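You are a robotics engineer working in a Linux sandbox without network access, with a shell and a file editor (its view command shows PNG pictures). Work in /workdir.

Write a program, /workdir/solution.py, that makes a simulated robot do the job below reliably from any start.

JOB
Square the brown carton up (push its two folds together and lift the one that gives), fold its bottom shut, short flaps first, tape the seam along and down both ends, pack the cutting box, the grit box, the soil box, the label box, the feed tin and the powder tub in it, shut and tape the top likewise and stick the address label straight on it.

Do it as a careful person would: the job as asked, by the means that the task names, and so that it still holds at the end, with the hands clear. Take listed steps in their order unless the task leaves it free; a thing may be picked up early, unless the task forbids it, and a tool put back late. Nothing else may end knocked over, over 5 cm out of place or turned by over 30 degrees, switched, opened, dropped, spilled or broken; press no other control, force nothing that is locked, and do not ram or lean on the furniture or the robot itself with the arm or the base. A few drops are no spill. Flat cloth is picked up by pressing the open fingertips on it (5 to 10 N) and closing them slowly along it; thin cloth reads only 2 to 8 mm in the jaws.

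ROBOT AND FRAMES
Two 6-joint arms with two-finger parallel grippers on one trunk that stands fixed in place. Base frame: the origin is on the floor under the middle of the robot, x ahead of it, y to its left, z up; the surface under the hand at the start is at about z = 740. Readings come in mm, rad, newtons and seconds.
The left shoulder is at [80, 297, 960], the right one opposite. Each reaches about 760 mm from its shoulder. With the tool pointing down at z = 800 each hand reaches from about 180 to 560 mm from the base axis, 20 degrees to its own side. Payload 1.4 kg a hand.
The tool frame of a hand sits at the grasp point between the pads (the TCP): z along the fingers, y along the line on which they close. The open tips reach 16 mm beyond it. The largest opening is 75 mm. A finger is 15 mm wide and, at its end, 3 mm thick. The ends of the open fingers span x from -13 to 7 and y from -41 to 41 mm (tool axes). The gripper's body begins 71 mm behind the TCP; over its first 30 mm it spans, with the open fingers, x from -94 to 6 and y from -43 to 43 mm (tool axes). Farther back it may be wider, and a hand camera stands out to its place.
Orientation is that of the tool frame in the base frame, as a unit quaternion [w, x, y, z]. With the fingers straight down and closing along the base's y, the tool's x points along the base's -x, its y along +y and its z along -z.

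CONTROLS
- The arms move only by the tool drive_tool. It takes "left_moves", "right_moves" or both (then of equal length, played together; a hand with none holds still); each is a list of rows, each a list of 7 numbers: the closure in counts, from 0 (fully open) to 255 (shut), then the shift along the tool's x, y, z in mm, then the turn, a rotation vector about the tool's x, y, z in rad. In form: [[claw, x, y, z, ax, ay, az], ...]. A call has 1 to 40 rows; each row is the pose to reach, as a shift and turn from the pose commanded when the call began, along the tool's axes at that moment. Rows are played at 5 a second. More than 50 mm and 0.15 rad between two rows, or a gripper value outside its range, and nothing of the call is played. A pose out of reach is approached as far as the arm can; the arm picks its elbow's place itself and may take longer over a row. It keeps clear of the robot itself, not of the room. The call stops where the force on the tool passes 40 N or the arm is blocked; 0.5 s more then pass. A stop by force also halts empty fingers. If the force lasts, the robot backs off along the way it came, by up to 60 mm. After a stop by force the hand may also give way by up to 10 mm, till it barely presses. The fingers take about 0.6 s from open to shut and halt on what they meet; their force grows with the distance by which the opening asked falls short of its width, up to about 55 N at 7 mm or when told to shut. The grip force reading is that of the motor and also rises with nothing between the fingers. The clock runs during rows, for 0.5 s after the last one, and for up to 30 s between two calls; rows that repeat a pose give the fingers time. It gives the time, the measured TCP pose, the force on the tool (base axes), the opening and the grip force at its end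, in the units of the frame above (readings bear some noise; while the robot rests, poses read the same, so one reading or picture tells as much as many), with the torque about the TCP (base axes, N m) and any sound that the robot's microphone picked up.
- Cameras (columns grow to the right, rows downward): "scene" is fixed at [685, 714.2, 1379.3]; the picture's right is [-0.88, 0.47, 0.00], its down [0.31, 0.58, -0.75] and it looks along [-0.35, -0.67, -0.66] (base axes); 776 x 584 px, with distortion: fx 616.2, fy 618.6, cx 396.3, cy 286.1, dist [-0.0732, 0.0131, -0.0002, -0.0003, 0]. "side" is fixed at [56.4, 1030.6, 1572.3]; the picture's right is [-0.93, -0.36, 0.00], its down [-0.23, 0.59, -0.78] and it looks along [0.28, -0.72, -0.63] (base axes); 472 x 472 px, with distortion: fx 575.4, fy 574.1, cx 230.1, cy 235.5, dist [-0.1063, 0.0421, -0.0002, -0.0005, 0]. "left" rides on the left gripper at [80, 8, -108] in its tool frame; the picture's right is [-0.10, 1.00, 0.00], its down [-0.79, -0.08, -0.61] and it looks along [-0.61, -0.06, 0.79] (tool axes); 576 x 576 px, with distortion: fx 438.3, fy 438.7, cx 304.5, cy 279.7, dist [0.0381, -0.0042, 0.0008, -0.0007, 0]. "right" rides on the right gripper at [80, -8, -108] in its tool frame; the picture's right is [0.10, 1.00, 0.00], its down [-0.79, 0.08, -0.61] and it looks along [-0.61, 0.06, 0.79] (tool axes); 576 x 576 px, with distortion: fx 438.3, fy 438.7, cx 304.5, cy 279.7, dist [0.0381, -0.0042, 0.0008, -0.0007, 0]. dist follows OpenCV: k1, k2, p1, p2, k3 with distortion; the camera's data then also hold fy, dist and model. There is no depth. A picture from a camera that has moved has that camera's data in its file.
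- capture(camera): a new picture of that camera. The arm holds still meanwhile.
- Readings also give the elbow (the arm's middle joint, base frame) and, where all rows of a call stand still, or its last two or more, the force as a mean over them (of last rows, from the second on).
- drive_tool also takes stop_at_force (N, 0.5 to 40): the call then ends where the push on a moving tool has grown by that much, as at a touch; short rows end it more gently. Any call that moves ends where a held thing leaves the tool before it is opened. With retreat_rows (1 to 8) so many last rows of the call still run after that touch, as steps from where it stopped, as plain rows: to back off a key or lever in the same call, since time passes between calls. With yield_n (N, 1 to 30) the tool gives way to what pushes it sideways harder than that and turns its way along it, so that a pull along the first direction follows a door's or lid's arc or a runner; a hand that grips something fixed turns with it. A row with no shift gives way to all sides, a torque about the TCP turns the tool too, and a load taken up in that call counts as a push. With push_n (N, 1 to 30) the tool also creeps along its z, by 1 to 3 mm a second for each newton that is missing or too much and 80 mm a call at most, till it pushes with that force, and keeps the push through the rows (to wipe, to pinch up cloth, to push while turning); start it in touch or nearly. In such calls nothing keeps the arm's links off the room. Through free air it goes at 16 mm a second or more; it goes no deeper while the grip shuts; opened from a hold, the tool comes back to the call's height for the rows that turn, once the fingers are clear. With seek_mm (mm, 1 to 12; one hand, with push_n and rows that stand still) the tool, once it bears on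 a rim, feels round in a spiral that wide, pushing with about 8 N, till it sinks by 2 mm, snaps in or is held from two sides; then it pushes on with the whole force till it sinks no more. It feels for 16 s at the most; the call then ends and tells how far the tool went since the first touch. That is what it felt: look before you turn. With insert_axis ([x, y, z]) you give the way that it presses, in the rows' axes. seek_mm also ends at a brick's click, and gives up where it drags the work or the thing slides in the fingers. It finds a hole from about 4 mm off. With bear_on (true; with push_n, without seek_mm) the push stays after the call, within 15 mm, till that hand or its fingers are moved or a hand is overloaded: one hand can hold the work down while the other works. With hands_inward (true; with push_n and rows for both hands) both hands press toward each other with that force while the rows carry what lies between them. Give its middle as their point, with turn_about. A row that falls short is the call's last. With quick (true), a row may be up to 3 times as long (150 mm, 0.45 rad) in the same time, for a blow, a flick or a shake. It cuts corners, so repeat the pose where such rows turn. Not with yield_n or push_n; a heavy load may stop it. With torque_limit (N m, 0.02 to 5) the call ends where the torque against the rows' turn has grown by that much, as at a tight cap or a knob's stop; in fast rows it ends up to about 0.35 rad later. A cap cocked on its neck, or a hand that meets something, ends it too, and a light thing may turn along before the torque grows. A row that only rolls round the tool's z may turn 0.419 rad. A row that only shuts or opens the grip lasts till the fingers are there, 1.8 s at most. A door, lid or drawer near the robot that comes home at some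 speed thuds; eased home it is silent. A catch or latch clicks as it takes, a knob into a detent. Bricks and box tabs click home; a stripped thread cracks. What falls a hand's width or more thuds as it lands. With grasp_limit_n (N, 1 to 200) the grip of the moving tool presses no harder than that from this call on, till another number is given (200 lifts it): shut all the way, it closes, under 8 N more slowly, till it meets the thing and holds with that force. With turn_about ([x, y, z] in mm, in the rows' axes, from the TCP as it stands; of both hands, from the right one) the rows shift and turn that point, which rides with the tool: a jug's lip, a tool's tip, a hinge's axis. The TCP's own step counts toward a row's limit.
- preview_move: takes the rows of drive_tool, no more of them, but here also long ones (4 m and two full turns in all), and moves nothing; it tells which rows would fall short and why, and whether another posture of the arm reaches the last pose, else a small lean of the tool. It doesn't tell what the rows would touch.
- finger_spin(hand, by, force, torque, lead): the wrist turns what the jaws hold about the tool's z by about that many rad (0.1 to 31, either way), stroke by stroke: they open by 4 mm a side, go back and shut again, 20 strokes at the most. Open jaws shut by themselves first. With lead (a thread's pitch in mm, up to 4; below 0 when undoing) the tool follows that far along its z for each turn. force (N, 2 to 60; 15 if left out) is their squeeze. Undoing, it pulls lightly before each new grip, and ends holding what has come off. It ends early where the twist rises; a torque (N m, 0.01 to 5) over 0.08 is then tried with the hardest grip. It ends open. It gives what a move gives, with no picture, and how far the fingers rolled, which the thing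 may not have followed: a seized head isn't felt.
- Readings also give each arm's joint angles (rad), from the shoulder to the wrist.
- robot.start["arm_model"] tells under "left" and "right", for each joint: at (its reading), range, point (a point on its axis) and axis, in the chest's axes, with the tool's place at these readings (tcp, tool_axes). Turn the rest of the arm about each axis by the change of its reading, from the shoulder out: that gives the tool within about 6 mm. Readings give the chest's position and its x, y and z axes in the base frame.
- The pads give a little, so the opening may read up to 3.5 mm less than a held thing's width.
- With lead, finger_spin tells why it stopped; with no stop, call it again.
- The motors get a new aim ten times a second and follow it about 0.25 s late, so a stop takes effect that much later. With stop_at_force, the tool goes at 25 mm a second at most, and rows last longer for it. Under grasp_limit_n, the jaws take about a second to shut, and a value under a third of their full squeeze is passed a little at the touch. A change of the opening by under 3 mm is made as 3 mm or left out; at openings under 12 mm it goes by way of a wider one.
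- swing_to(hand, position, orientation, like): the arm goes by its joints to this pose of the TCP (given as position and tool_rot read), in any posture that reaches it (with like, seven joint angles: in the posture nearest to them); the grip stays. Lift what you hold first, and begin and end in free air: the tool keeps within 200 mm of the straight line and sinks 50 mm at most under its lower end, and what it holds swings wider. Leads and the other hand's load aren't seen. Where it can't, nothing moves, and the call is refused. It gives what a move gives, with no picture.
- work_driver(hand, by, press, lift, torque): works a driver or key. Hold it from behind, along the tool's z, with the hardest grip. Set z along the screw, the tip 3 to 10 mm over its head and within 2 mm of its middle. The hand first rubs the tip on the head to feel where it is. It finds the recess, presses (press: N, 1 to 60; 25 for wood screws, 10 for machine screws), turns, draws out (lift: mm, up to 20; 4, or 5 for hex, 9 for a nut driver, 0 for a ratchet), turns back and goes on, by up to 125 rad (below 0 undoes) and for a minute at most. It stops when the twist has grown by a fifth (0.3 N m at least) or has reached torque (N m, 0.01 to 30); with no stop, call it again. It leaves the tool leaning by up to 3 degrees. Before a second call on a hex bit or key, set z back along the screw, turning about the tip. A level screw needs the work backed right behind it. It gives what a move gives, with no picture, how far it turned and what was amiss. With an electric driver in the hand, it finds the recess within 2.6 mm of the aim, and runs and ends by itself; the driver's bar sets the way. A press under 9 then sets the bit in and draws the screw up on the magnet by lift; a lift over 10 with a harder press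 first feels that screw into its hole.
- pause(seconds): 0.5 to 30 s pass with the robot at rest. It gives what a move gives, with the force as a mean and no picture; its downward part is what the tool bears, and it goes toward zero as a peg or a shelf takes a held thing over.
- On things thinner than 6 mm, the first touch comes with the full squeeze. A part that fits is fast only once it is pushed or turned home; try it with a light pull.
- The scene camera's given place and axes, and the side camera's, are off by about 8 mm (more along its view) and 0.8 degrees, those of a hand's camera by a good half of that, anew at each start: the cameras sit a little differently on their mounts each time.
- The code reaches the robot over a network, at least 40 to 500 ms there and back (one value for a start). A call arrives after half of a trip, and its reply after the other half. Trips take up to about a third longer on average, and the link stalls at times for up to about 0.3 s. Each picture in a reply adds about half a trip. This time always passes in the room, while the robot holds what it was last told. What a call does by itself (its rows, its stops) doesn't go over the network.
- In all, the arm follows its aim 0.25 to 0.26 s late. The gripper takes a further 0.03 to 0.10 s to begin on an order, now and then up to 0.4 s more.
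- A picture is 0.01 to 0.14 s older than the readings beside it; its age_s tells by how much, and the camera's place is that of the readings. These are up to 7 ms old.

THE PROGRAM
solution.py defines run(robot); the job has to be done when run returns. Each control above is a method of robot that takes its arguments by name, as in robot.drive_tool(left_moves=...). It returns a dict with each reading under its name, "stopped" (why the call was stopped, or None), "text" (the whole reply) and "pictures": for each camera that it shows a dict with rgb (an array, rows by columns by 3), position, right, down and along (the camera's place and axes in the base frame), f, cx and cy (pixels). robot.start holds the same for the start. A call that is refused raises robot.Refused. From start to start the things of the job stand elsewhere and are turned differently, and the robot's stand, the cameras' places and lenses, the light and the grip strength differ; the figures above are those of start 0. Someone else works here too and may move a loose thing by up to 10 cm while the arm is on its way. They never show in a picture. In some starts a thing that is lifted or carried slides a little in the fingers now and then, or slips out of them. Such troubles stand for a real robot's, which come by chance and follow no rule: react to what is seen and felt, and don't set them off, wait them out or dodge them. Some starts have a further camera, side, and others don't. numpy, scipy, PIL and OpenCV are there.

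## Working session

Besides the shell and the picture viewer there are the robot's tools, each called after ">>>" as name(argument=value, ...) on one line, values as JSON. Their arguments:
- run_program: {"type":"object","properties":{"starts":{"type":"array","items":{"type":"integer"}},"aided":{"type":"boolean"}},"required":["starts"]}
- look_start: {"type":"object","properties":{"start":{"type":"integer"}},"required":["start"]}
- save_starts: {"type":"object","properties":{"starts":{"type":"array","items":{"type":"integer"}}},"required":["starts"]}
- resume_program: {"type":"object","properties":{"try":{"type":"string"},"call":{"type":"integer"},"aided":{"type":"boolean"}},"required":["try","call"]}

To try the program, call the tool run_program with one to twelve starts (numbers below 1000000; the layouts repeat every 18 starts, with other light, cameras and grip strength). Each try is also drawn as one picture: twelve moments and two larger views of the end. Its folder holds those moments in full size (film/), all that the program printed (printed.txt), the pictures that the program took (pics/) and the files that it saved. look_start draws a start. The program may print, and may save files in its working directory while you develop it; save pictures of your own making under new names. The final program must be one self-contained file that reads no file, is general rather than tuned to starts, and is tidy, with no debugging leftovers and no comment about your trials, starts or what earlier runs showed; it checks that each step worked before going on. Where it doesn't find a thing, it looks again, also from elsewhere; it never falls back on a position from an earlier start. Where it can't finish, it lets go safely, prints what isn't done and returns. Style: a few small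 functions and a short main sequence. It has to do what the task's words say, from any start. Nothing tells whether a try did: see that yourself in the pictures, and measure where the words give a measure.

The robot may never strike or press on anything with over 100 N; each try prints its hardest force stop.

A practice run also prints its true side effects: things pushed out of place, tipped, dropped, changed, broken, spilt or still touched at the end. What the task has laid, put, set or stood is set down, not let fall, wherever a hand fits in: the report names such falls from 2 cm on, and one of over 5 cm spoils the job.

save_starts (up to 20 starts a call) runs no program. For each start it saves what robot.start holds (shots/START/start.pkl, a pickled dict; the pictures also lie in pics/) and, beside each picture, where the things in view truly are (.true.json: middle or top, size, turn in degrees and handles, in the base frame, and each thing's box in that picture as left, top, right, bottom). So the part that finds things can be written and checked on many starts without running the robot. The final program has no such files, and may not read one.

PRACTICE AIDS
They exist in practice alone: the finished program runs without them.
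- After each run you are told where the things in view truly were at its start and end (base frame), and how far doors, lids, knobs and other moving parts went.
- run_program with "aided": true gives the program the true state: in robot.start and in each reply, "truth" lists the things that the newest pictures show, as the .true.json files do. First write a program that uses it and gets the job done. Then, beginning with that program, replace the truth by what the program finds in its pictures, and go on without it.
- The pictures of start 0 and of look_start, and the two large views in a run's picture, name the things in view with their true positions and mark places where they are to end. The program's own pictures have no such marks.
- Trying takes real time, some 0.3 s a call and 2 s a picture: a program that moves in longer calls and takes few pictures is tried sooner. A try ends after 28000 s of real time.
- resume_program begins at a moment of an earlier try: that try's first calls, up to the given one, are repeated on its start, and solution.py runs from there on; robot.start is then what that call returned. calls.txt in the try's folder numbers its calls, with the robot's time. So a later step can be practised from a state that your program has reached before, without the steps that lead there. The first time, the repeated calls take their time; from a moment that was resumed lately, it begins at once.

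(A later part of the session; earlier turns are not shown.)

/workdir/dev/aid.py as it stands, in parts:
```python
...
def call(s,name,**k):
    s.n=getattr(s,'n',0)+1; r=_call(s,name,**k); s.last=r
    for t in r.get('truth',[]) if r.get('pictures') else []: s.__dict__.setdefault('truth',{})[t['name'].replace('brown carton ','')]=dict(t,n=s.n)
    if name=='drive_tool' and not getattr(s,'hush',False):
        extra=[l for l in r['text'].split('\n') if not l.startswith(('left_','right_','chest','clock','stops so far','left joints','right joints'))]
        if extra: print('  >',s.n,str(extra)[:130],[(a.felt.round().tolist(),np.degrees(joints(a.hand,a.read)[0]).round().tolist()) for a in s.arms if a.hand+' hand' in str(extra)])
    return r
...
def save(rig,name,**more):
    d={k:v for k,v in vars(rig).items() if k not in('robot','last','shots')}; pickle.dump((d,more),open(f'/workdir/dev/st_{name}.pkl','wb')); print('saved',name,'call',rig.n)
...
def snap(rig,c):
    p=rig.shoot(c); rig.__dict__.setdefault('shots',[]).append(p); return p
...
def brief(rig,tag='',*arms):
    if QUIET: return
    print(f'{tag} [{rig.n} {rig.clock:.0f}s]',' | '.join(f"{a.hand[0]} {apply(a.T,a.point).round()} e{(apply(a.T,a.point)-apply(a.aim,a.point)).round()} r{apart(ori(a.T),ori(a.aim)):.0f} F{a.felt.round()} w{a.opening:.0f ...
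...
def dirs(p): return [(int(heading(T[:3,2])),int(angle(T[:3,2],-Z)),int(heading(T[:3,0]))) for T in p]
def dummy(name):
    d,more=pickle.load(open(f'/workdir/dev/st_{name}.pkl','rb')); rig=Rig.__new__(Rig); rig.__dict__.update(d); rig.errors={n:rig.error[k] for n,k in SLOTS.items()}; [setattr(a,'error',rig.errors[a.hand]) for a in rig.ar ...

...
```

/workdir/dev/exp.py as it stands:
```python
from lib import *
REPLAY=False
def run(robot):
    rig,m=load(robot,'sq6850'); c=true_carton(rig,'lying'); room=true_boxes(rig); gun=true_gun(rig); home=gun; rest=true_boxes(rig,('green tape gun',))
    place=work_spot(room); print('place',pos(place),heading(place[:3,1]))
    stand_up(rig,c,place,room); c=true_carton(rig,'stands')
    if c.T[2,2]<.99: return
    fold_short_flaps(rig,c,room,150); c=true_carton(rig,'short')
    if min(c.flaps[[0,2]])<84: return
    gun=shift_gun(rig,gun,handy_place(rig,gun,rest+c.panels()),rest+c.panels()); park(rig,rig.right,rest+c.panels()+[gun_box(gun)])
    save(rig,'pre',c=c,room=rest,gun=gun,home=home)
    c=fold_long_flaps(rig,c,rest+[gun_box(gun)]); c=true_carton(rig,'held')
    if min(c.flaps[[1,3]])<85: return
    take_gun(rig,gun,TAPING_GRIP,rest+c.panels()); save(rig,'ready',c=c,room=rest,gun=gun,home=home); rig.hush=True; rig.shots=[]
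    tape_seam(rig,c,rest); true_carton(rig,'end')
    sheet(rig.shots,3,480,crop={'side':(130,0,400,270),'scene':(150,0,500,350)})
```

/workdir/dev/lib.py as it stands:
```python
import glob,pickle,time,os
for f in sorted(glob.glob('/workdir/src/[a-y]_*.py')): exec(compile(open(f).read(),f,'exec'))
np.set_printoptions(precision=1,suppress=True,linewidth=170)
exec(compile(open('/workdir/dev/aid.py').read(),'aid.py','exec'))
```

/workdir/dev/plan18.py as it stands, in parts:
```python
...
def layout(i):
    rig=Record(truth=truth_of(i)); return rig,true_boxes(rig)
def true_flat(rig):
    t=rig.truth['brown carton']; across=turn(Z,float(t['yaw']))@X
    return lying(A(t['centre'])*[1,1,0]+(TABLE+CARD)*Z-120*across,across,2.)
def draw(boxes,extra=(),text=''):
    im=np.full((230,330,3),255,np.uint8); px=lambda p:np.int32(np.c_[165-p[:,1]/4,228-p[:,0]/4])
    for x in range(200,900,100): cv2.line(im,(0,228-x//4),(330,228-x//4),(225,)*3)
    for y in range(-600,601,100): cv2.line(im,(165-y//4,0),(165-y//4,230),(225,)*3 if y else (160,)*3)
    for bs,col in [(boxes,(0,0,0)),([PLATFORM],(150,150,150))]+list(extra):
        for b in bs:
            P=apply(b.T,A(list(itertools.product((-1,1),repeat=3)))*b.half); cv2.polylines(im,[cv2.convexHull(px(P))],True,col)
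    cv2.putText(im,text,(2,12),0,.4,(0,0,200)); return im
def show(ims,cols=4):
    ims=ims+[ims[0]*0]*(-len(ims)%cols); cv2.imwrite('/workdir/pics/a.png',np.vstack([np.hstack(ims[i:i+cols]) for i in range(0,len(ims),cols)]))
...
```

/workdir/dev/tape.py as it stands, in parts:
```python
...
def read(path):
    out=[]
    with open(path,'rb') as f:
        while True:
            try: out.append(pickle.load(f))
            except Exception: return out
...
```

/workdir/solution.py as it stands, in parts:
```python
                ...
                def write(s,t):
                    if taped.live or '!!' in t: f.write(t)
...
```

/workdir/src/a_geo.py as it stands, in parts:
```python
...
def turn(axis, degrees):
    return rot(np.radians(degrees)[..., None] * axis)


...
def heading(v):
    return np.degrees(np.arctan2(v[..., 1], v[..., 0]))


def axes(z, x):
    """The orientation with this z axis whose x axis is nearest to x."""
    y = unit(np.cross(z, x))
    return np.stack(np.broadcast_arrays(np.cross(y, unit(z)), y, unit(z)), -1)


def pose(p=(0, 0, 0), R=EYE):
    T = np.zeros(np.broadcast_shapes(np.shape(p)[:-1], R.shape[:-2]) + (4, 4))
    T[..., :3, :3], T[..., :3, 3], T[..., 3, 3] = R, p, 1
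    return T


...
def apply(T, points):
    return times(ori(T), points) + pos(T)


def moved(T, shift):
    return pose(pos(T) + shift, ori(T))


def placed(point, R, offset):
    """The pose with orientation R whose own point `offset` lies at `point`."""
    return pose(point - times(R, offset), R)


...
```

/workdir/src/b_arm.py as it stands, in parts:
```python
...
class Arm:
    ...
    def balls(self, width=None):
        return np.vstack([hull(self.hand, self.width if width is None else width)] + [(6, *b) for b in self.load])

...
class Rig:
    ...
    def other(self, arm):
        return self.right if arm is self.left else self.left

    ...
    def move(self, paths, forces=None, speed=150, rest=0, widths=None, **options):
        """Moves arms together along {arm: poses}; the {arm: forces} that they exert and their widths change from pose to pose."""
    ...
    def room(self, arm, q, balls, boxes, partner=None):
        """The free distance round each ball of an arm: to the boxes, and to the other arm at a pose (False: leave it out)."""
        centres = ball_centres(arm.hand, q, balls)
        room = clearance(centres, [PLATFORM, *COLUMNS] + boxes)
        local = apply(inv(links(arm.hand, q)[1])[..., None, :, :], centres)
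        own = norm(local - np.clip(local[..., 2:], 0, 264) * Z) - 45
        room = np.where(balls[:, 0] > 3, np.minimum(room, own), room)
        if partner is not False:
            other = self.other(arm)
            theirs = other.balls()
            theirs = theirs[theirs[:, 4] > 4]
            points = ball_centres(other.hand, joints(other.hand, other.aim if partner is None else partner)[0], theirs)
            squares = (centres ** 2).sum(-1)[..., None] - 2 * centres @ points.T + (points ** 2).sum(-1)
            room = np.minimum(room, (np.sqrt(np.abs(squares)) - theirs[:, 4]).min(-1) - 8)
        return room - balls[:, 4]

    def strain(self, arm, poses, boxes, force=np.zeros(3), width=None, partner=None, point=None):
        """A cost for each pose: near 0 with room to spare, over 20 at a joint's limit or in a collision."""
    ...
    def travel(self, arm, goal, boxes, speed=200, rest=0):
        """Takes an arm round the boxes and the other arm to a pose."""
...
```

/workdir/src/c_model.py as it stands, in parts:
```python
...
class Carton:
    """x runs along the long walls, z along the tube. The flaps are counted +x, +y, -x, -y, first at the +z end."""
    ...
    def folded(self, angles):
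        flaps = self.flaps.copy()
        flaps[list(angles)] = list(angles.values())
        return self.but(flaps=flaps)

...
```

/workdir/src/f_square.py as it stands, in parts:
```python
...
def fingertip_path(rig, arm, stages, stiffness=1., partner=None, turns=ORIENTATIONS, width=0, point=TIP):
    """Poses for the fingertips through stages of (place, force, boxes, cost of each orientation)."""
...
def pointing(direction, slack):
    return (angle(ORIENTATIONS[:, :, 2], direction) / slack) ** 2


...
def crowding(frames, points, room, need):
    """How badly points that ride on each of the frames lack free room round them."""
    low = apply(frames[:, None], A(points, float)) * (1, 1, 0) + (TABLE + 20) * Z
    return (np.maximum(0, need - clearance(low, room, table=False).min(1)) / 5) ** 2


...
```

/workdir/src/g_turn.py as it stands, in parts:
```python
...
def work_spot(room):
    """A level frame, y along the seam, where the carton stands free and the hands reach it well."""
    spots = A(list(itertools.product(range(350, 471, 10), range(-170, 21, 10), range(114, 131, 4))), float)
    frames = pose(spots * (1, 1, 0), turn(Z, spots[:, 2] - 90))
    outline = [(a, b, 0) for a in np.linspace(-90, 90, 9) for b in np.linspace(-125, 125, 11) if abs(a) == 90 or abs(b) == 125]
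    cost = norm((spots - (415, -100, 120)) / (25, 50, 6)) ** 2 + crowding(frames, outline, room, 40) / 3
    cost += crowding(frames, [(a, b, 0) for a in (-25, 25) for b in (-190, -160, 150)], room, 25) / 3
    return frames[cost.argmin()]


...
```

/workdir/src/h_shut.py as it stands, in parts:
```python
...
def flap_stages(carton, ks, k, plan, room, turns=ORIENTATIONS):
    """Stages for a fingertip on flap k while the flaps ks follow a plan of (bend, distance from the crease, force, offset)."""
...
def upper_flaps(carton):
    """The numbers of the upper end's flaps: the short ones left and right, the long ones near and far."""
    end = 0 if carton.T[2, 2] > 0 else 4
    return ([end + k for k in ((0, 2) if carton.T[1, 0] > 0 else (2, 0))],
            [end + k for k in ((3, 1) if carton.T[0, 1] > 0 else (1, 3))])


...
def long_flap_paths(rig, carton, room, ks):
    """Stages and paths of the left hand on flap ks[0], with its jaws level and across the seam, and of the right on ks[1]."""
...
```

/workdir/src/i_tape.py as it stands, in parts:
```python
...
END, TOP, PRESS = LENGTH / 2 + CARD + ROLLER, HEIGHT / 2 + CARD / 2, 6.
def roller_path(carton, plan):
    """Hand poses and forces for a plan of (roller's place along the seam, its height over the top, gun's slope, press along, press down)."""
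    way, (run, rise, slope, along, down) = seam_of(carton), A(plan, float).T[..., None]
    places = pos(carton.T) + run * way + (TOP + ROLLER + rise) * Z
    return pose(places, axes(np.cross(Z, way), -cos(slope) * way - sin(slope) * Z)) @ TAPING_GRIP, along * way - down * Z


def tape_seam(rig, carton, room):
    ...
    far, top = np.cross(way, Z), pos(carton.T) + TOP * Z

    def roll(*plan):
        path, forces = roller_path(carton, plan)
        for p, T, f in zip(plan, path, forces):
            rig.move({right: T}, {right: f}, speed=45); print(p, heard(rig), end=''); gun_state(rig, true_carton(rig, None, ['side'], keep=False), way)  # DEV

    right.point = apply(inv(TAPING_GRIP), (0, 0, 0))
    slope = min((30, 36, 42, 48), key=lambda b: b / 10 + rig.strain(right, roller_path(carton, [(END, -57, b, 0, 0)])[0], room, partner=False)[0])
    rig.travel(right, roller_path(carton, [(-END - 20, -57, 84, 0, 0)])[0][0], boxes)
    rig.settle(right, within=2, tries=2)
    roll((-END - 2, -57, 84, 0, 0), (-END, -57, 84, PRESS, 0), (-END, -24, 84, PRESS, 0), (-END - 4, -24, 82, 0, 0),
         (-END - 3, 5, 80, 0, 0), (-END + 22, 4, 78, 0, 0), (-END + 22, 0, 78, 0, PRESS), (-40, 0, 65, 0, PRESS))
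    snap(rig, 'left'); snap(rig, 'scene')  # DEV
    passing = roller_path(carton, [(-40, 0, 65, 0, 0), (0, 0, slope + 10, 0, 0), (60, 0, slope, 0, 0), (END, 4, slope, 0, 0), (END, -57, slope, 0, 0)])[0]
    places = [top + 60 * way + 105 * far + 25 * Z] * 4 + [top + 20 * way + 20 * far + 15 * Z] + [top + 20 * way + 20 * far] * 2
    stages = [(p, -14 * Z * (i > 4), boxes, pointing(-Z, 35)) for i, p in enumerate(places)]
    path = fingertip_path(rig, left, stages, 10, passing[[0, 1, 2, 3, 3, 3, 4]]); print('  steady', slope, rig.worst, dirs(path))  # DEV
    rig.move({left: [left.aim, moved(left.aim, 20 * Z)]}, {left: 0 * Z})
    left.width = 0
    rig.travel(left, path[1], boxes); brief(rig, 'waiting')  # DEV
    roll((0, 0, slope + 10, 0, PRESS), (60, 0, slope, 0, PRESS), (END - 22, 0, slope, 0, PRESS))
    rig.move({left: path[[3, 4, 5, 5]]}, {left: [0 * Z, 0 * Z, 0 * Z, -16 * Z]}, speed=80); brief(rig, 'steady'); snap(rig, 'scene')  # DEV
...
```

```bash
cd /workdir/dev; cat plan18.py; cat > t4.py <<'E'
from lib import *
rig,m=dummy('edge'); L,R=rig.arms; rig.error[:]=0
def grip(u,lean): return pose((u,33,-2),turn(Y,lean)@axes(-Z,X))
def setgrip(g):
    R.load=list(np.c_[apply(inv(g),GUN_BALLS[:,:3]),GUN_BALLS[:,3]]); R.centre=apply(inv(g),GUN_BALANCE); R.point=apply(inv(g),(0,0,0)); R.width=22
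def path(x,y,h,zc,plan,g):
    way=A([cos(h),sin(h),0]); run,rise,slope=A(plan,float).T[...,None]
    return pose(A([x,y,zc])+run*way+(TOP+ROLLER+rise)*Z,axes(np.cross(Z,way),-cos(slope)*way-sin(slope)*Z))@g
park_q=np.radians([12,-35,112,70,0,0])
for lean in (-10,10,25):
  g=grip(-187,lean); setgrip(g); print('lean',lean,g[:3,2])
  for h in (120,130,140,150,160):
    rows=[]
    for x in (380,420,460):
      row=''
      for y in (-60,-120,-180,-240):
        cs=[]
        for zc in (877,794):
            a=min(rig.strain(R,path(x,y,h,zc,[(-END,-57,b),(-END,5,b)],g),[],partner=False).max() for b in (84,95))
            e=[rig.strain(R,path(x,y,h,zc,[(END+12,-57,b),(END+5,5,b)],g),[],partner=False).max() for b in (30,40,50)]
            cs+=[a,min(e)]
        row+=' | '+' '.join(f'{min(c,99):2.0f}' for c in cs)
      print(f'  h{h} x{x}',row)
E
python3 t4.py
```

```text
from lib import *
def layout(i):
    rig=Record(truth=truth_of(i)); return rig,true_boxes(rig)
def true_flat(rig):
    t=rig.truth['brown carton']; across=turn(Z,float(t['yaw']))@X
    return lying(A(t['centre'])*[1,1,0]+(TABLE+CARD)*Z-120*across,across,2.)
def draw(boxes,extra=(),text=''):
    im=np.full((230,330,3),255,np.uint8); px=lambda p:np.int32(np.c_[165-p[:,1]/4,228-p[:,0]/4])
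    for x in range(200,900,100): cv2.line(im,(0,228-x//4),(330,228-x//4),(225,)*3)
    for y in range(-600,601,100): cv2.line(im,(165-y//4,0),(165-y//4,230),(225,)*3 if y else (160,)*3)
    for bs,col in [(boxes,(0,0,0)),([PLATFORM],(150,150,150))]+list(extra):
        for b in bs:
            P=apply(b.T,A(list(itertools.product((-1,1),repeat=3)))*b.half); cv2.polylines(im,[cv2.convexHull(px(P))],True,col)
    cv2.putText(im,text,(2,12),0,.4,(0,0,200)); return im
def show(ims,cols=4):
    ims=ims+[ims[0]*0]*(-len(ims)%cols); cv2.imwrite('/workdir/pics/a.png',np.vstack([np.hstack(ims[i:i+cols]) for i in range(0,len(ims),cols)]))
if __name__=='__main__':
    ims=[]
    for i in range(18):
        rig,room=layout(i)
        f=true_flat(rig); ims.append(draw(room,[([box(f.T,(410,10,273))],(0,90,200))],f'{i} {pos(f.T)[:2].round()}'))
    show(ims)
lean -10 [ 0.2  0.  -1. ]
  h120 x380  |  0  0  0  2 |  0  0  0  2 |  0  0  0  2 |  0  0  0  3
  h120 x420  |  0  0  0  0 |  0  0  0  0 |  0  0  0  0 |  0  0  0  0
  h120 x460  |  0  0  0  0 |  0  0  0  0 |  0  0  0  0 |  0  0  0  0
  h130 x380  |  0  0  0 26 |  0  0  0 26 |  0  0  0 26 |  0  0  0 27
  h130 x420  |  0  0  0  0 |  0  0  0  0 |  0  0  0  0 |  0  0  0  0
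  h130 x460  |  0  0  0  0 |  0  0  0  0 |  0  0  0  0 |  0  0  0  0
  h140 x380  |  0  0  0 34 |  0  0  0 34 |  0  0  0 35 |  0  0  0 56
  h140 x420  |  0  0  0  0 |  0  0  0  0 |  0  0  0  0 |  0  0  0 56
  h140 x460  |  0  0  0  0 |  0  0  0  0 |  0  0  0  0 |  0  0  0  4
  h150 x380  |  0  0  0 35 |  0  0  0 36 |  0  0  0 56 |  1  0  1 58
  h150 x420  |  0  0  0  0 |  0  0  0  0 |  0  0  0 56 |  0  0  0 59
  h150 x460  |  0  0  0  0 |  0  0  0  0 |  0  0  0  4 |  0  2  0 59
  h160 x380  |  0  0  0 34 |  0  0  0 56 |  0  0  0 58 |  3 62  3 63
  h160 x420  |  0  0  0  0 |  0  0  0 56 |  0  0  0 59 | 61 59  3 93
  h160 x460  |  0  0  0  0 |  0  0  0  4 |  0  3  0 59 | 78  0  2 57
lean 10 [-0.2  0.  -1. ]
  h120 x380  |  0  0 67  8 |  0  0 70 62 |  0  0 74 77 |  1  0 78 96
  h120 x420  |  0  0 62  6 |  0  0 64 61 |  0  0 65 73 |  0  0 66 88
  h120 x460  |  0  0 57  3 |  0  0 58 59 |  0  0 58 69 |  0  0 58 82
  h130 x380  |  0  0 64 61 |  0  0 67 74 |  0  0 72 92 |  4  2 81 99
  h130 x420  |  0  0 58 60 |  0  0 60 71 |  0  0 62 87 |  1  1 66 99
  h130 x460  |  0  0  4 58 |  0  0  4 68 |  0  0 55 82 |  0  0 56 99
  h140 x380  |  0  0 61 71 |  0  0 65 88 |  2  1 74 99 | 63  4 94 99
  h140 x420  |  0  0 55 70 |  0  0 58 85 |  0  1 62 99 |  3  6 71 99
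  h140 x460  |  0  0  1 67 |  0  0  2 81 |  0  0  4 99 |  0  2 58 99
  h150 x380  |  0  0 58 85 |  0  1 65 99 | 57  4 83 99 | 89 67 99 99
  h150 x420  |  0  0  3 83 |  0  0 57 99 |  2  4 66 99 | 65 56 90 99
  h150 x460  |  0  0  0 80 |  0  0  2 99 |  0  2 55 99 |  3  5 66 99
  h160 x380  |  0  0 57 99 |  3  3 70 99 | 76 68 99 99 | 99 99 99 99
  h160 x420  |  0  0  2 99 |  0  3 59 99 | 60  9 81 84 | 99 99 99 99
  h160 x460  |  0  0  0 97 |  0  1  2 99 |  1  5 62 99 | 64 70 83 99
lean 25 [-0.4  0.  -0.9]
  h120 x380  | 84  5 99 75 | 96 63 99 99 | 99 75 99 99 | 99 76 99 99
  h120 x420  | 79  4 99 72 | 87 61 99 96 | 94 72 99 99 | 99 75 99 99
  h120 x460  | 73  2 99 68 | 77 59 99 90 | 81 69 99 99 | 86 74 99 99
  h130 x380  | 87 61 99 96 | 99 72 99 99 | 99 75 99 99 | 99 63 99 99
  h130 x420  | 78 60 99 93 | 86 71 99 99 | 96 75 99 99 | 99 66 99 99
  h130 x460  | 69 59 99 89 | 75 69 99 99 | 81 75 99 99 | 87 75 99 99
  h140 x380  | 87 71 99 99 | 99 75 99 99 | 99 62 99 99 | 99 69 99 99
  h140 x420  | 76 70 99 99 | 87 75 99 99 | 99 69 99 99 | 99 68 99 99
  h140 x460  | 67 69 94 99 | 74 75 99 99 | 82 78 99 99 | 90 78 99 99
  h150 x380  | 88 75 99 99 | 99 67 99 99 | 99 69 99 99 | 99 99 99 99
  h150 x420  | 76 76 99 99 | 89 74 99 99 | 99 66 99 99 | 99 76 99 99
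  h150 x460  | 65 77 87 99 | 73 83 98 99 | 84 90 99 99 | 93 99 99 99
  h160 x380  | 90 74 99 99 | 99 68 99 99 | 99 73 99 99 | 99 99 99 99
  h160 x420  | 76 82 99 99 | 92 80 99 99 | 99 81 99 99 | 99 99 99 99
  h160 x460  | 63 91 80 99 | 73 99 93 99 | 84 99 99 99 | 85 99 99 99
```

```bash
cd /workdir/dev; python3 - <<'E'
import re
s=open('/workdir/src/b_arm.py').read()
s=s.replace("""            room = np.minimum(room, (np.sqrt(np.abs(squares)) - theirs[:, 4]).min(-1) - 8)""","""            bulk = theirs[:, 4] + 8 + 10 * (theirs[:, 0] < 4) + 10 * (balls[:, :1] < 4)
            room = np.minimum(room, (np.sqrt(np.abs(squares)) - bulk).min(-1))""")
open('/workdir/src/b_arm.py','w').write(s)
E
cat > t4.py <<'E'
from lib import *
rig,m=dummy('edge'); L,R=rig.arms; rig.error[:]=0
def grip(u,lean): return pose((u,33,-2),turn(Y,lean)@axes(-Z,X))
def setgrip(g):
    R.load=list(np.c_[apply(inv(g),GUN_BALLS[:,:3]),GUN_BALLS[:,3]]); R.centre=apply(inv(g),GUN_BALANCE); R.point=apply(inv(g),(0,0,0)); R.width=22
def path(x,y,h,zc,plan,g):
    way=A([cos(h),sin(h),0]); run,rise,slope=A(plan,float).T[...,None]
    return pose(A([x,y,zc])+run*way+(TOP+ROLLER+rise)*Z,axes(np.cross(Z,way),-cos(slope)*way-sin(slope)*Z))@g
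g=grip(-187,-10); setgrip(g)
like=pointing(-Z,35); O=ORIENTATIONS[like<5]; like=like[like<5]
for h in (120,130,140):
  for x in (400,440):
    for y in (-60,-110,-160,-210):
      row=''
      for zc in (877,794):
        way=A([cos(h),sin(h),0]); far=np.cross(way,Z); b=40
        top=A([x,y,zc+TOP]); bx=[box(pose((x,y,zc),turn(Z,h)),(247,177,104))]
        P=path(x,y,h,zc,[(60,0,b),(END+5,5,b),(END+12,-57,b)],g)
        row+=' |'
        for s,lat,ps in ((90,55,P),(50,50,P),(30,20,P[1:])):
            T=placed(top+s*way+lat*far,O,TIP); c=like+np.max([rig.strain(L,T,bx,-15*Z,0,p,TIP) for p in ps],0); k=c.argmin()
            row+=f' {c[k]:4.1f}{str(dirs([T[k]])[0]):17s}'
      print(f'h{h} x{x} y{y}',row)
E
time python3 t4.py
```

```text
h120 x400 y-60  | 32.5(-94, 62, 113)    44.7(-82, 56, 161)    40.1(-89, 44, 46)     | 23.4(-82, 56, 161)    31.7(-82, 56, 161)    30.8(-89, 44, 67)    
h120 x400 y-110  |  9.9(-94, 62, 164)    31.1(-94, 62, 113)    27.5(-77, 35, -137)   |  3.5(-94, 62, 154)     9.0(-94, 62, 138)     4.7(-77, 35, 101)   
h120 x400 y-160  |  4.8(-94, 62, 164)    24.2(-94, 62, 164)    34.9(-89, 44, 67)     |  2.4(-102, 51, 158)    5.1(-94, 62, 154)     2.8(-89, 44, 116)   
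h120 x400 y-210  |  2.5(-102, 51, 158)    4.6(-106, 69, 132)   26.1(-106, 69, 145)   |  2.5(-102, 51, 158)    4.4(-106, 69, 132)    4.1(-94, 62, 138)   
h120 x440 y-60  | 36.6(-94, 62, 113)    47.7(-82, 56, 161)    41.1(-82, 56, 143)    |  7.3(-86, 72, 167)    27.5(-86, 72, 167)    30.6(-94, 62, 113)   
h120 x440 y-110  | 32.1(-94, 62, -156)   47.8(-94, 62, -136)   39.8(-89, 44, 67)     |  3.4(-94, 62, 154)     7.7(-86, 72, 167)     5.1(-89, 44, 92)    
h120 x440 y-160  |  8.3(-114, 58, -167)  32.0(-102, 51, -126)  45.4(-57, 40, -173)   |  3.4(-94, 62, 154)     9.0(-86, 72, 167)     6.1(-89, 44, 92)    
h120 x440 y-210  |  4.1(-106, 69, 154)    9.3(-106, 69, 145)   33.0(-106, 69, 145)   |  3.4(-94, 62, 154)     5.1(-94, 62, 154)    25.6(-77, 35, -137)  
h130 x400 y-60  |  5.5(-82, 56, 161)     8.1(-86, 72, 153)     8.7(-82, 56, 143)    |  4.5(-94, 62, 138)     9.0(-86, 72, 153)     6.6(-77, 35, 79)    
h130 x400 y-110  |  2.5(-102, 51, 169)    3.7(-94, 62, 138)     4.5(-82, 56, 143)    |  2.0(-122, 47, -130)   3.2(-94, 62, 154)     3.6(-77, 35, 101)   
h130 x400 y-160  |  1.2(-109, 38, 158)    2.2(-102, 51, 158)    2.0(-109, 38, -135)  |  1.2(-109, 38, 158)    1.2(-109, 38, 158)    1.0(-97, 28, -138)  
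h130 x400 y-210  |  1.2(-109, 38, 158)    2.2(-102, 51, 158)    1.9(-109, 38, -135)  |  1.2(-109, 38, 158)    2.2(-102, 51, 158)    0.7(-97, 28, -138)  
h130 x440 y-60  |  5.6(-82, 56, 161)    11.1(-86, 72, 153)    22.7(-44, 30, -153)   |  4.9(-94, 62, 138)    10.3(-82, 56, 161)     6.1(-82, 56, 143)   
h130 x440 y-110  |  3.2(-94, 62, 154)     5.5(-86, 72, 153)    11.8(-86, 72, 167)    |  2.7(-109, 38, -90)    3.6(-94, 62, 138)     4.9(-77, 35, 101)   
h130 x440 y-160  |  2.2(-102, 51, 169)    2.4(-102, 51, 169)    4.4(-94, 62, 154)    |  1.8(-122, 47, -154)   2.2(-102, 51, 169)    3.2(-94, 62, 154)   
h130 x440 y-210  |  2.2(-102, 51, 169)    3.2(-94, 62, 164)     3.2(-94, 62, 154)    |  2.2(-122, 47, -104)   2.2(-102, 51, 158)    2.8(-102, 51, 129)  
h140 x400 y-60  |  1.2(-109, 38, 172)    1.2(-109, 38, 172)    1.8(-109, 38, -135)  |  0.9(-129, 32, 172)    1.2(-109, 38, 172)    0.7(-97, 28, -119)  
h140 x400 y-110  |  1.2(-109, 38, 172)    1.2(-109, 38, 172)    0.7(-97, 28, -119)   |  0.9(-129, 32, 172)    1.2(-109, 38, 172)    0.1(-84, 11, -136)  
h140 x400 y-160  |  1.2(-109, 38, 172)    1.2(-109, 38, 172)    0.7(-97, 28, -119)   |  0.9(-129, 32, 172)    1.2(-109, 38, 172)    0.1(-84, 11, -136)  
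h140 x400 y-210  |  1.2(-109, 38, 172)    1.7(-89, 44, 168)     1.0(-77, 35, 122)    |  1.2(-109, 38, 172)    1.2(-109, 38, 172)    0.5(-64, 23, 90)    
h140 x440 y-60  |  1.6(-89, 44, 168)     1.8(-109, 38, -90)    2.6(-77, 35, -120)   |  1.3(-109, 38, 172)    1.7(-109, 38, -90)    2.0(-64, 23, -125)  
h140 x440 y-110  |  1.2(-109, 38, 172)    1.7(-89, 44, 168)     0.7(-97, 28, -119)   |  1.2(-109, 38, 172)    1.2(-109, 38, 172)    0.6(-117, 19, -129) 
h140 x440 y-160  |  1.2(-109, 38, 172)    1.7(-89, 44, 168)     0.7(-97, 28, -119)   |  1.2(-109, 38, 172)    1.7(-89, 44, 168)     0.4(-84, 11, -118)  
h140 x440 y-210  |  1.6(-89, 44, 168)     1.8(-89, 44, 168)     2.7(-89, 44, 116)    |  1.2(-109, 38, 172)    1.7(-89, 44, 168)     0.8(-97, 28, -119)  
real	0m10.490s
user	0m9.610s
sys	0m1.085s
```

```bash
cd /workdir/dev; cat > t5.py <<'E'
from lib import *
import sys,io,contextlib
rig,m=dummy('pre'); L,R=rig.arms; rig.error[:]=0
def short(c,bend,room=[]):
    ks=upper_flaps(c)[0]
    plan=[(-12,72,0,0),(20,72,2,0),(45,70,4,0),(70,66,5,0),(95,62,5,0),((95+bend)/2,58,4,0),(bend,54,3.5,0)]
    stages={arm:flap_stages(c,ks,k,plan,room) for arm,k in zip(rig.arms,ks)}; paths={}; out=[]
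    for arm in rig.arms:
        paths[arm]=fingertip_path(rig,arm,stages[arm],partner=paths.get(rig.other(arm))); out.append(f'{rig.worst:4.1f}{dirs(paths[arm][[0]])[0]}')
    return ' '.join(out)
for h in (130,138,145):
  for x,y in ((400,-70),(400,-130),(430,-70),(430,-130),(430,-190)):
    for zc in (877,):
        c=Carton(pose((x,y,zc),turn(Z,h)))
        s=short(c,150)
        c=c.folded({0:95,2:95}); f=io.StringIO()
        with contextlib.redirect_stdout(f): long_flap_paths(rig,c,[],upper_flaps(c)[1][::-1])
        print(h,x,y,zc,s,f.getvalue().strip())
E
time python3 t5.py
```

```text
130 400 -70 877  2.3(-69, 48, 71)  5.0(80, 41, -119) long [3, 1] 0.3 [(40, 29, 120), (40, 29, 120)] 3.3 [(-95, 49, 84), (-95, 49, 84)]
130 400 -130 877  2.2(-69, 48, 71)  5.0(75, 60, -120) long [3, 1] 0.3 [(40, 29, 120), (40, 29, 120)] 3.3 [(-95, 49, 84), (-95, 49, 84)]
130 430 -70 877  2.3(-69, 48, 71)  4.9(75, 60, -120) long [3, 1] 0.6 [(40, 29, 120), (40, 29, 120)] 3.3 [(-95, 49, 84), (-95, 49, 84)]
130 430 -130 877  2.3(-69, 48, 71)  4.9(75, 60, -120) long [3, 1] 0.3 [(40, 29, 120), (40, 29, 120)] 3.3 [(-95, 49, 84), (-95, 49, 84)]
130 430 -190 877  7.2(-24, 37, -162)  3.6(67, 49, -121) long [3, 1] 0.3 [(40, 29, 120), (40, 29, 120)] 5.2 [(-80, 49, 99), (-80, 49, 99)]
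138 400 -70 877  4.4(-37, 45, 177)  4.5(80, 41, -119) long [3, 1] 0.3 [(40, 29, 120), (40, 29, 120)] 3.3 [(-87, 49, 92), (-87, 49, 92)]
138 400 -130 877  4.4(-37, 45, 177)  4.8(67, 49, -147) long [3, 1] 0.3 [(40, 29, 120), (40, 29, 120)] 3.3 [(-87, 49, 92), (-87, 49, 92)]
138 430 -70 877  4.4(-37, 45, 177)  4.2(75, 60, -120) long [3, 1] 0.3 [(40, 29, 120), (40, 29, 120)] 3.3 [(-87, 49, 92), (-87, 49, 92)]
138 430 -130 877  4.4(-37, 45, 177)  4.4(67, 49, -147) long [3, 1] 0.3 [(40, 29, 120), (40, 29, 120)] 3.3 [(-87, 49, 92), (-87, 49, 92)]
138 430 -190 877  4.4(-37, 45, 128)  5.1(67, 49, -121) long [3, 1] 0.3 [(40, 29, 120), (40, 29, 120)] 3.3 [(-87, 49, 92), (-87, 49, 92)]
145 400 -70 877  3.3(-37, 45, 177)  3.3(80, 41, -119) long [3, 1] 0.2 [(72, 24, 146), (72, 24, 146)] 3.3 [(-80, 49, 99), (-80, 49, 99)]
145 400 -130 877  3.5(-4, 42, -156)  4.5(67, 49, -121) long [3, 1] 0.2 [(72, 24, 146), (72, 24, 146)] 3.3 [(-80, 49, 99), (-80, 49, 99)]
145 430 -70 877  3.1(-37, 45, 177)  5.0(67, 49, -121) long [3, 1] 0.2 [(72, 24, 146), (72, 24, 146)] 3.3 [(-80, 49, 99), (-80, 49, 99)]
145 430 -130 877  3.3(-4, 42, -156)  4.5(67, 49, -121) long [3, 1] 0.2 [(72, 24, 146), (72, 24, 146)] 3.3 [(-80, 49, 99), (-80, 49, 99)]
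145 430 -190 877  5.1(-57, 40, 81)  3.5(67, 49, -121) long [3, 1] 0.2 [(72, 24, 146), (72, 24, 146)] 3.3 [(-80, 49, 99), (-80, 49, 99)]
real	0m11.387s
user	0m17.143s
sys	0m0.731s
```

```bash
cd /workdir/dev; python3 - <<'E'
s=open('/workdir/src/g_turn.py').read()
s=s.replace("range(350, 471, 10), range(-170, 21, 10), range(114, 131, 4))","range(370, 481, 10), range(-200, 1, 10), range(130, 147, 4))")
s=s.replace("(spots - (415, -100, 120)) / (25, 50, 6)","(spots - (420, -100, 138)) / (22, 55, 5)")
open('/workdir/src/g_turn.py','w').write(s)
E
cat > t6.py <<'E'
from plan18 import *
ims=[]
for i in range(18):
    rig,room=layout(i); f=true_flat(rig); p=work_spot(room)
    ims.append(draw(room,[([box(f.T,(410,10,273))],(0,90,200)),([box(p,(177,247,1))],(200,0,0))],f'{i} {pos(p)[:2].round()} {heading(p[:3,1]):.0f}'))
show(ims,5)
E
python3 t6.py
```

```text
(no output)
```

View /workdir/pics/a.png

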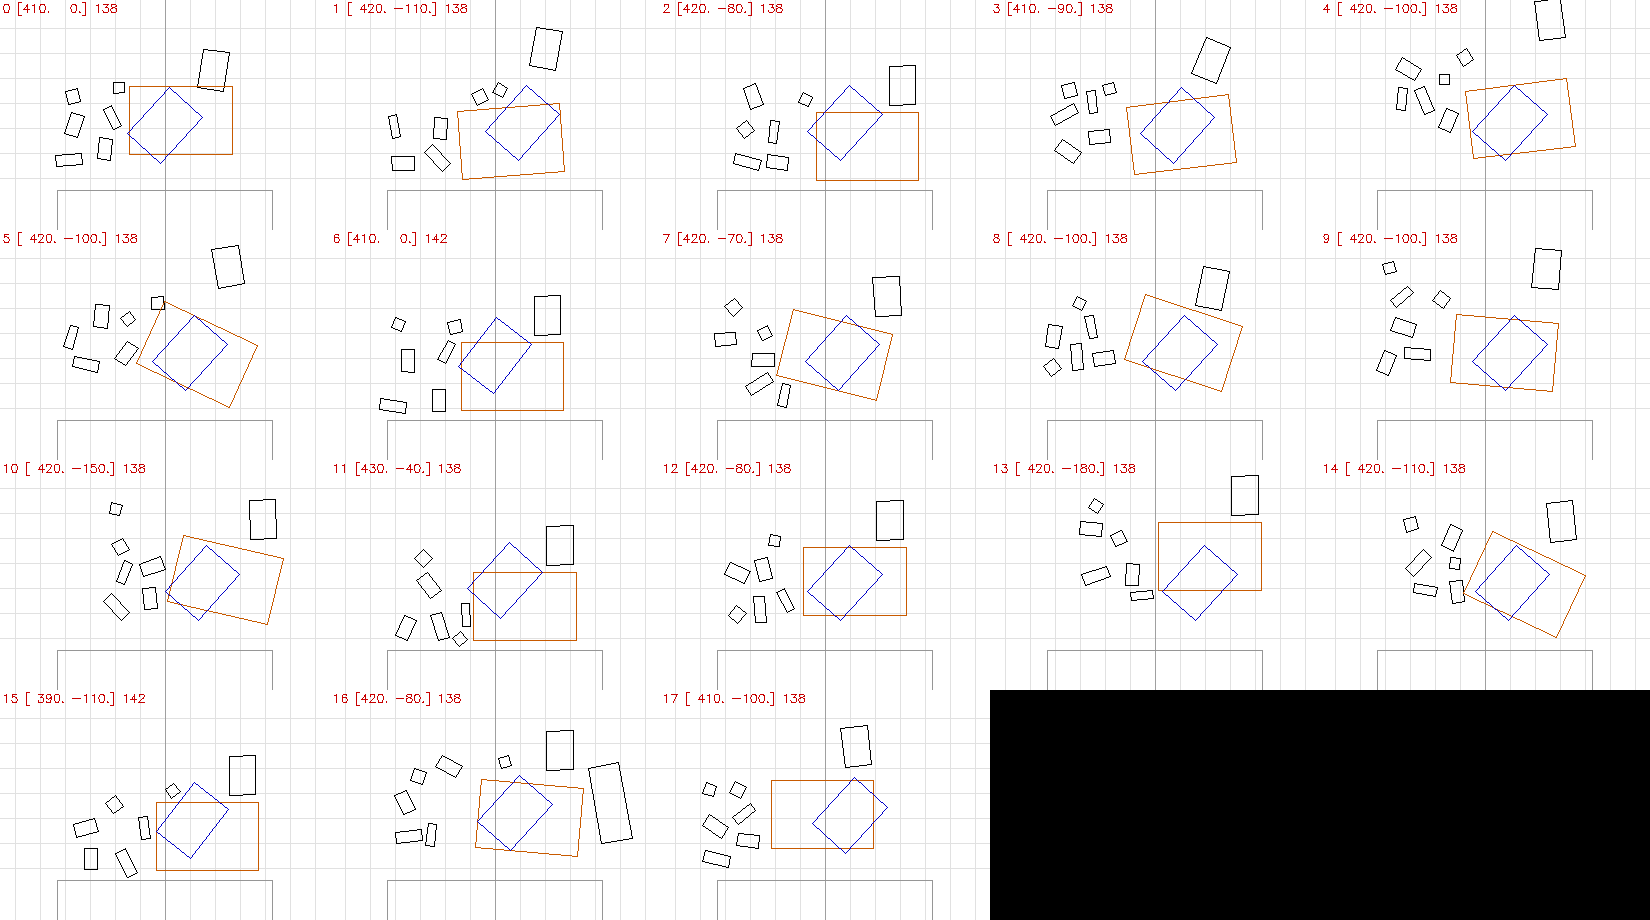

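```bash
cd /workdir/dev; python3 - <<'E'
s=open('/workdir/src/g_turn.py').read()
s=s.replace("for b in (-190, -160, 150)], room, 25) / 3","for b in (-160, 150)], room, 22) / 3")
s=s.replace("crowding(frames, outline, room, 40) / 3","crowding(frames, outline, room, 35) / 3")
open('/workdir/src/g_turn.py','w').write(s)
s=open('/workdir/src/i_tape.py').read()
i=s.index("    passing = roller_path")
s=s[:i]+'''    passing = roller_path(carton, [(-40, 0, 65, 0, 0), (30, 0, slope + 10, 0, 0), (80, 0, slope, 0, 0), (END, 4, slope, 0, 0), (END + 12, -57, slope, 0, 0)])[0]
    stages = [(top + 45 * way + 52 * far, -15 * Z, boxes, pointing(-Z, 35))] * len(passing)
    aside = fingertip_path(rig, left, stages, 1000, passing)[0]; print('  steady', slope, rig.worst, dirs([aside]))  # DEV
    rig.move({left: [left.aim, moved(left.aim, 20 * Z)]}, {left: 0 * Z})
    left.width = 0
    rig.travel(left, moved(aside, 20 * Z), boxes)
    rig.move({left: [aside, aside]}, {left: [0 * Z, -16 * Z]}, speed=60); brief(rig, 'steady')  # DEV
    roll((30, 0, slope + 10, 0, PRESS), (80, 0, slope, 0, PRESS), (END - 22, 0, slope, 0, PRESS)); snap(rig, 'scene')  # DEV
    save(rig, 'edge', c=carton, room=room, slope=slope)  # DEV
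    roll((END - 22, 4, slope, 0, 0), (END + 5, 5, slope, 0, 0), (END + 5, -26, slope, 0, 0), (END, -26, slope, -PRESS, 0),
         (END, -57, slope, -PRESS, 0), (END + 12, -57, slope, 0, 0)); snap(rig, 'scene')  # DEV
    rig.move({left: [left.aim, moved(left.aim, 30 * Z + 60 * far)]}, {left: 0 * Z})
    roll((END + 20, -40, 60, 0, 0), (END + 20, 60, 65, 0, 0))
'''
s=s.replace("for b in","for b in").replace("min((30, 36, 42, 48)","min((36, 42, 48)")
open('/workdir/src/i_tape.py','w').write(s)
s=open('/workdir/dev/aid.py').read()
s=s.replace("""    if name=='drive_tool' and not getattr(s,'hush',False):
        extra=[l for l in r['text'].split('\\n') if not l.startswith(('left_','right_','chest','clock','stops so far','left joints','right joints'))]""","""    if name=='drive_tool':
        extra=[l for l in r['text'].split('\\n') if not l.startswith(('left_','right_','chest','clock','stops so far','left joints','right joints')+(('heard',) if getattr(s,'hush',False) else ()))]""").replace("str(extra)[:130]","str(extra)[:170]")
open('/workdir/dev/aid.py','w').write(s)
E
sed -i 's/tape_seam(rig,c,rest); true_carton(rig,.end.)/tape_seam(rig,c,rest); true_carton(rig,"end"); save(rig,"taped",c=c,room=rest,gun=gun,home=home)/' exp.py; rm -f log* ../pics/a.png
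```

```text
(no output)
```

>>> resume_program(try="059_start0", call=40, aided=true)

```text
start 0: the program ran to its end; ended at 244 s after 139 calls; force stops 0; side effects: pk gun is still touched; picture: runs/073_start0/film.png
truly, at the start (base frame, mm): brown carton middle [429.0, 21.0, 742.0], turned -90.0 degrees; cutting box middle [272.0, 385.0, 760.0], turned 95.0 degrees; brown carton inside top [384.0, 21.0, 828.0], turned -90.0 degrees; grit box middle [316.0, 240.0, 759.0], turned 174.0 degrees; soil box middle [412.0, 363.0, 760.0], turned -18.0 degrees; label box middle [443.0, 209.0, 752.0], turned 26.0 degrees; feed tin middle [526.0, 367.0, 759.0], turned 14.0 degrees; powder tub middle [561.0, 184.0, 760.0], turned 93.0 degrees; address label middle [611.0, -191.0, 815.0], turned -98.0 degrees; brown carton front bottom flap middle [335.0, 22.0, 742.0], turned to 0.0 degrees (shut 90.0, open 0.0); brown carton left bottom flap middle [339.0, 57.0, 749.0], turned to 0.0 degrees (shut 90.0, open 0.0); brown carton back bottom flap middle [334.0, -148.0, 752.0], turned to 0.0 degrees (shut 90.0, open 0.0); brown carton left wall middle [429.0, 56.0, 749.0], turned to 2.0 degrees (shut 90.0, open 0.0); brown carton back wall middle [428.0, -149.0, 752.0], turned to 178.0 degrees (shut 90.0, open 0.0); brown carton left top flap middle [519.0, 56.0, 749.0], turned to 0.0 degrees (shut 90.0, open 0.0); brown carton front top flap middle [523.0, 21.0, 742.0], turned to 0.0 degrees (shut 90.0, open 0.0)
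truly, at the end (base frame, mm): brown carton middle [341.0, -145.0, 876.0], turned -43.0 degrees; cutting box middle [272.0, 385.0, 760.0], turned 95.0 degrees; grit box middle [316.0, 240.0, 759.0], turned 174.0 degrees; soil box middle [412.0, 363.0, 760.0], turned -18.0 degrees; label box middle [443.0, 209.0, 752.0], turned 26.0 degrees; feed tin middle [526.0, 367.0, 759.0], turned 14.0 degrees; powder tub middle [561.0, 184.0, 760.0], turned 93.0 degrees; address label middle [611.0, -191.0, 815.0], turned -98.0 degrees; green tape gun middle [264.0, 40.0, 1147.0], turned -35.0 degrees; brown carton back bottom flap middle [429.0, -49.0, 927.0], turned to 90.3 degrees (shut 90.0, open 0.0); brown carton back wall middle [459.0, -17.0, 876.0], turned to 89.8 degrees (shut 90.0, open 0.0); brown carton left bottom flap middle [342.0, -27.0, 917.0], turned to 98.5 degrees (shut 90.0, open 0.0); brown carton left wall middle [311.0, 2.0, 876.0], turned to 90.2 degrees (shut 90.0, open 0.0); brown carton front bottom flap middle [370.0, -113.0, 927.0], turned to 90.8 degrees (shut 90.0, open 0.0); brown carton back top flap middle [458.0, -17.0, 783.0], turned to 0.4 degrees (shut 90.0, open 0.0); brown carton right wall middle [489.0, -164.0, 876.0], turned to 90.2 degrees (shut 90.0, open 0.0)
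truly, parts that move: brown carton front bottom flap turns from 90 (shut) to 0 (open) degrees: 0 at the start, -1.4 to 90.9 on the way, 90.8 at the end; brown carton left bottom flap turns from 90 (shut) to 0 (open) degrees: 0 at the start, 0 to 154.6 on the way, 98.5 at the end; brown carton back bottom flap turns from 90 (shut) to 0 (open) degrees: 0 at the start, -0.3 to 90.8 on the way, 90.3 at the end; brown carton left wall turns from 90 (shut) to 0 (open) degrees: 2 at the start, 2 to 94.1 on the way, 90.2 at the end; brown carton back wall turns from 90 (shut) to 0 (open) degrees: 178 at the start, 85.9 to 178 on the way, 89.8 at the end; brown carton left top flap turns from 90 (shut) to 0 (open) degrees: 0 at the start, 0 to 0 on the way, 0 at the end; brown carton front top flap turns from 90 (shut) to 0 (open) degrees: 0 at the start, 0 to 0.4 on the way, 0.4 at the end; brown carton right wall turns from 90 (shut) to 0 (open) degrees: 92.2 at the start, 85 to 94.1 on the way, 90.2 at the end
```

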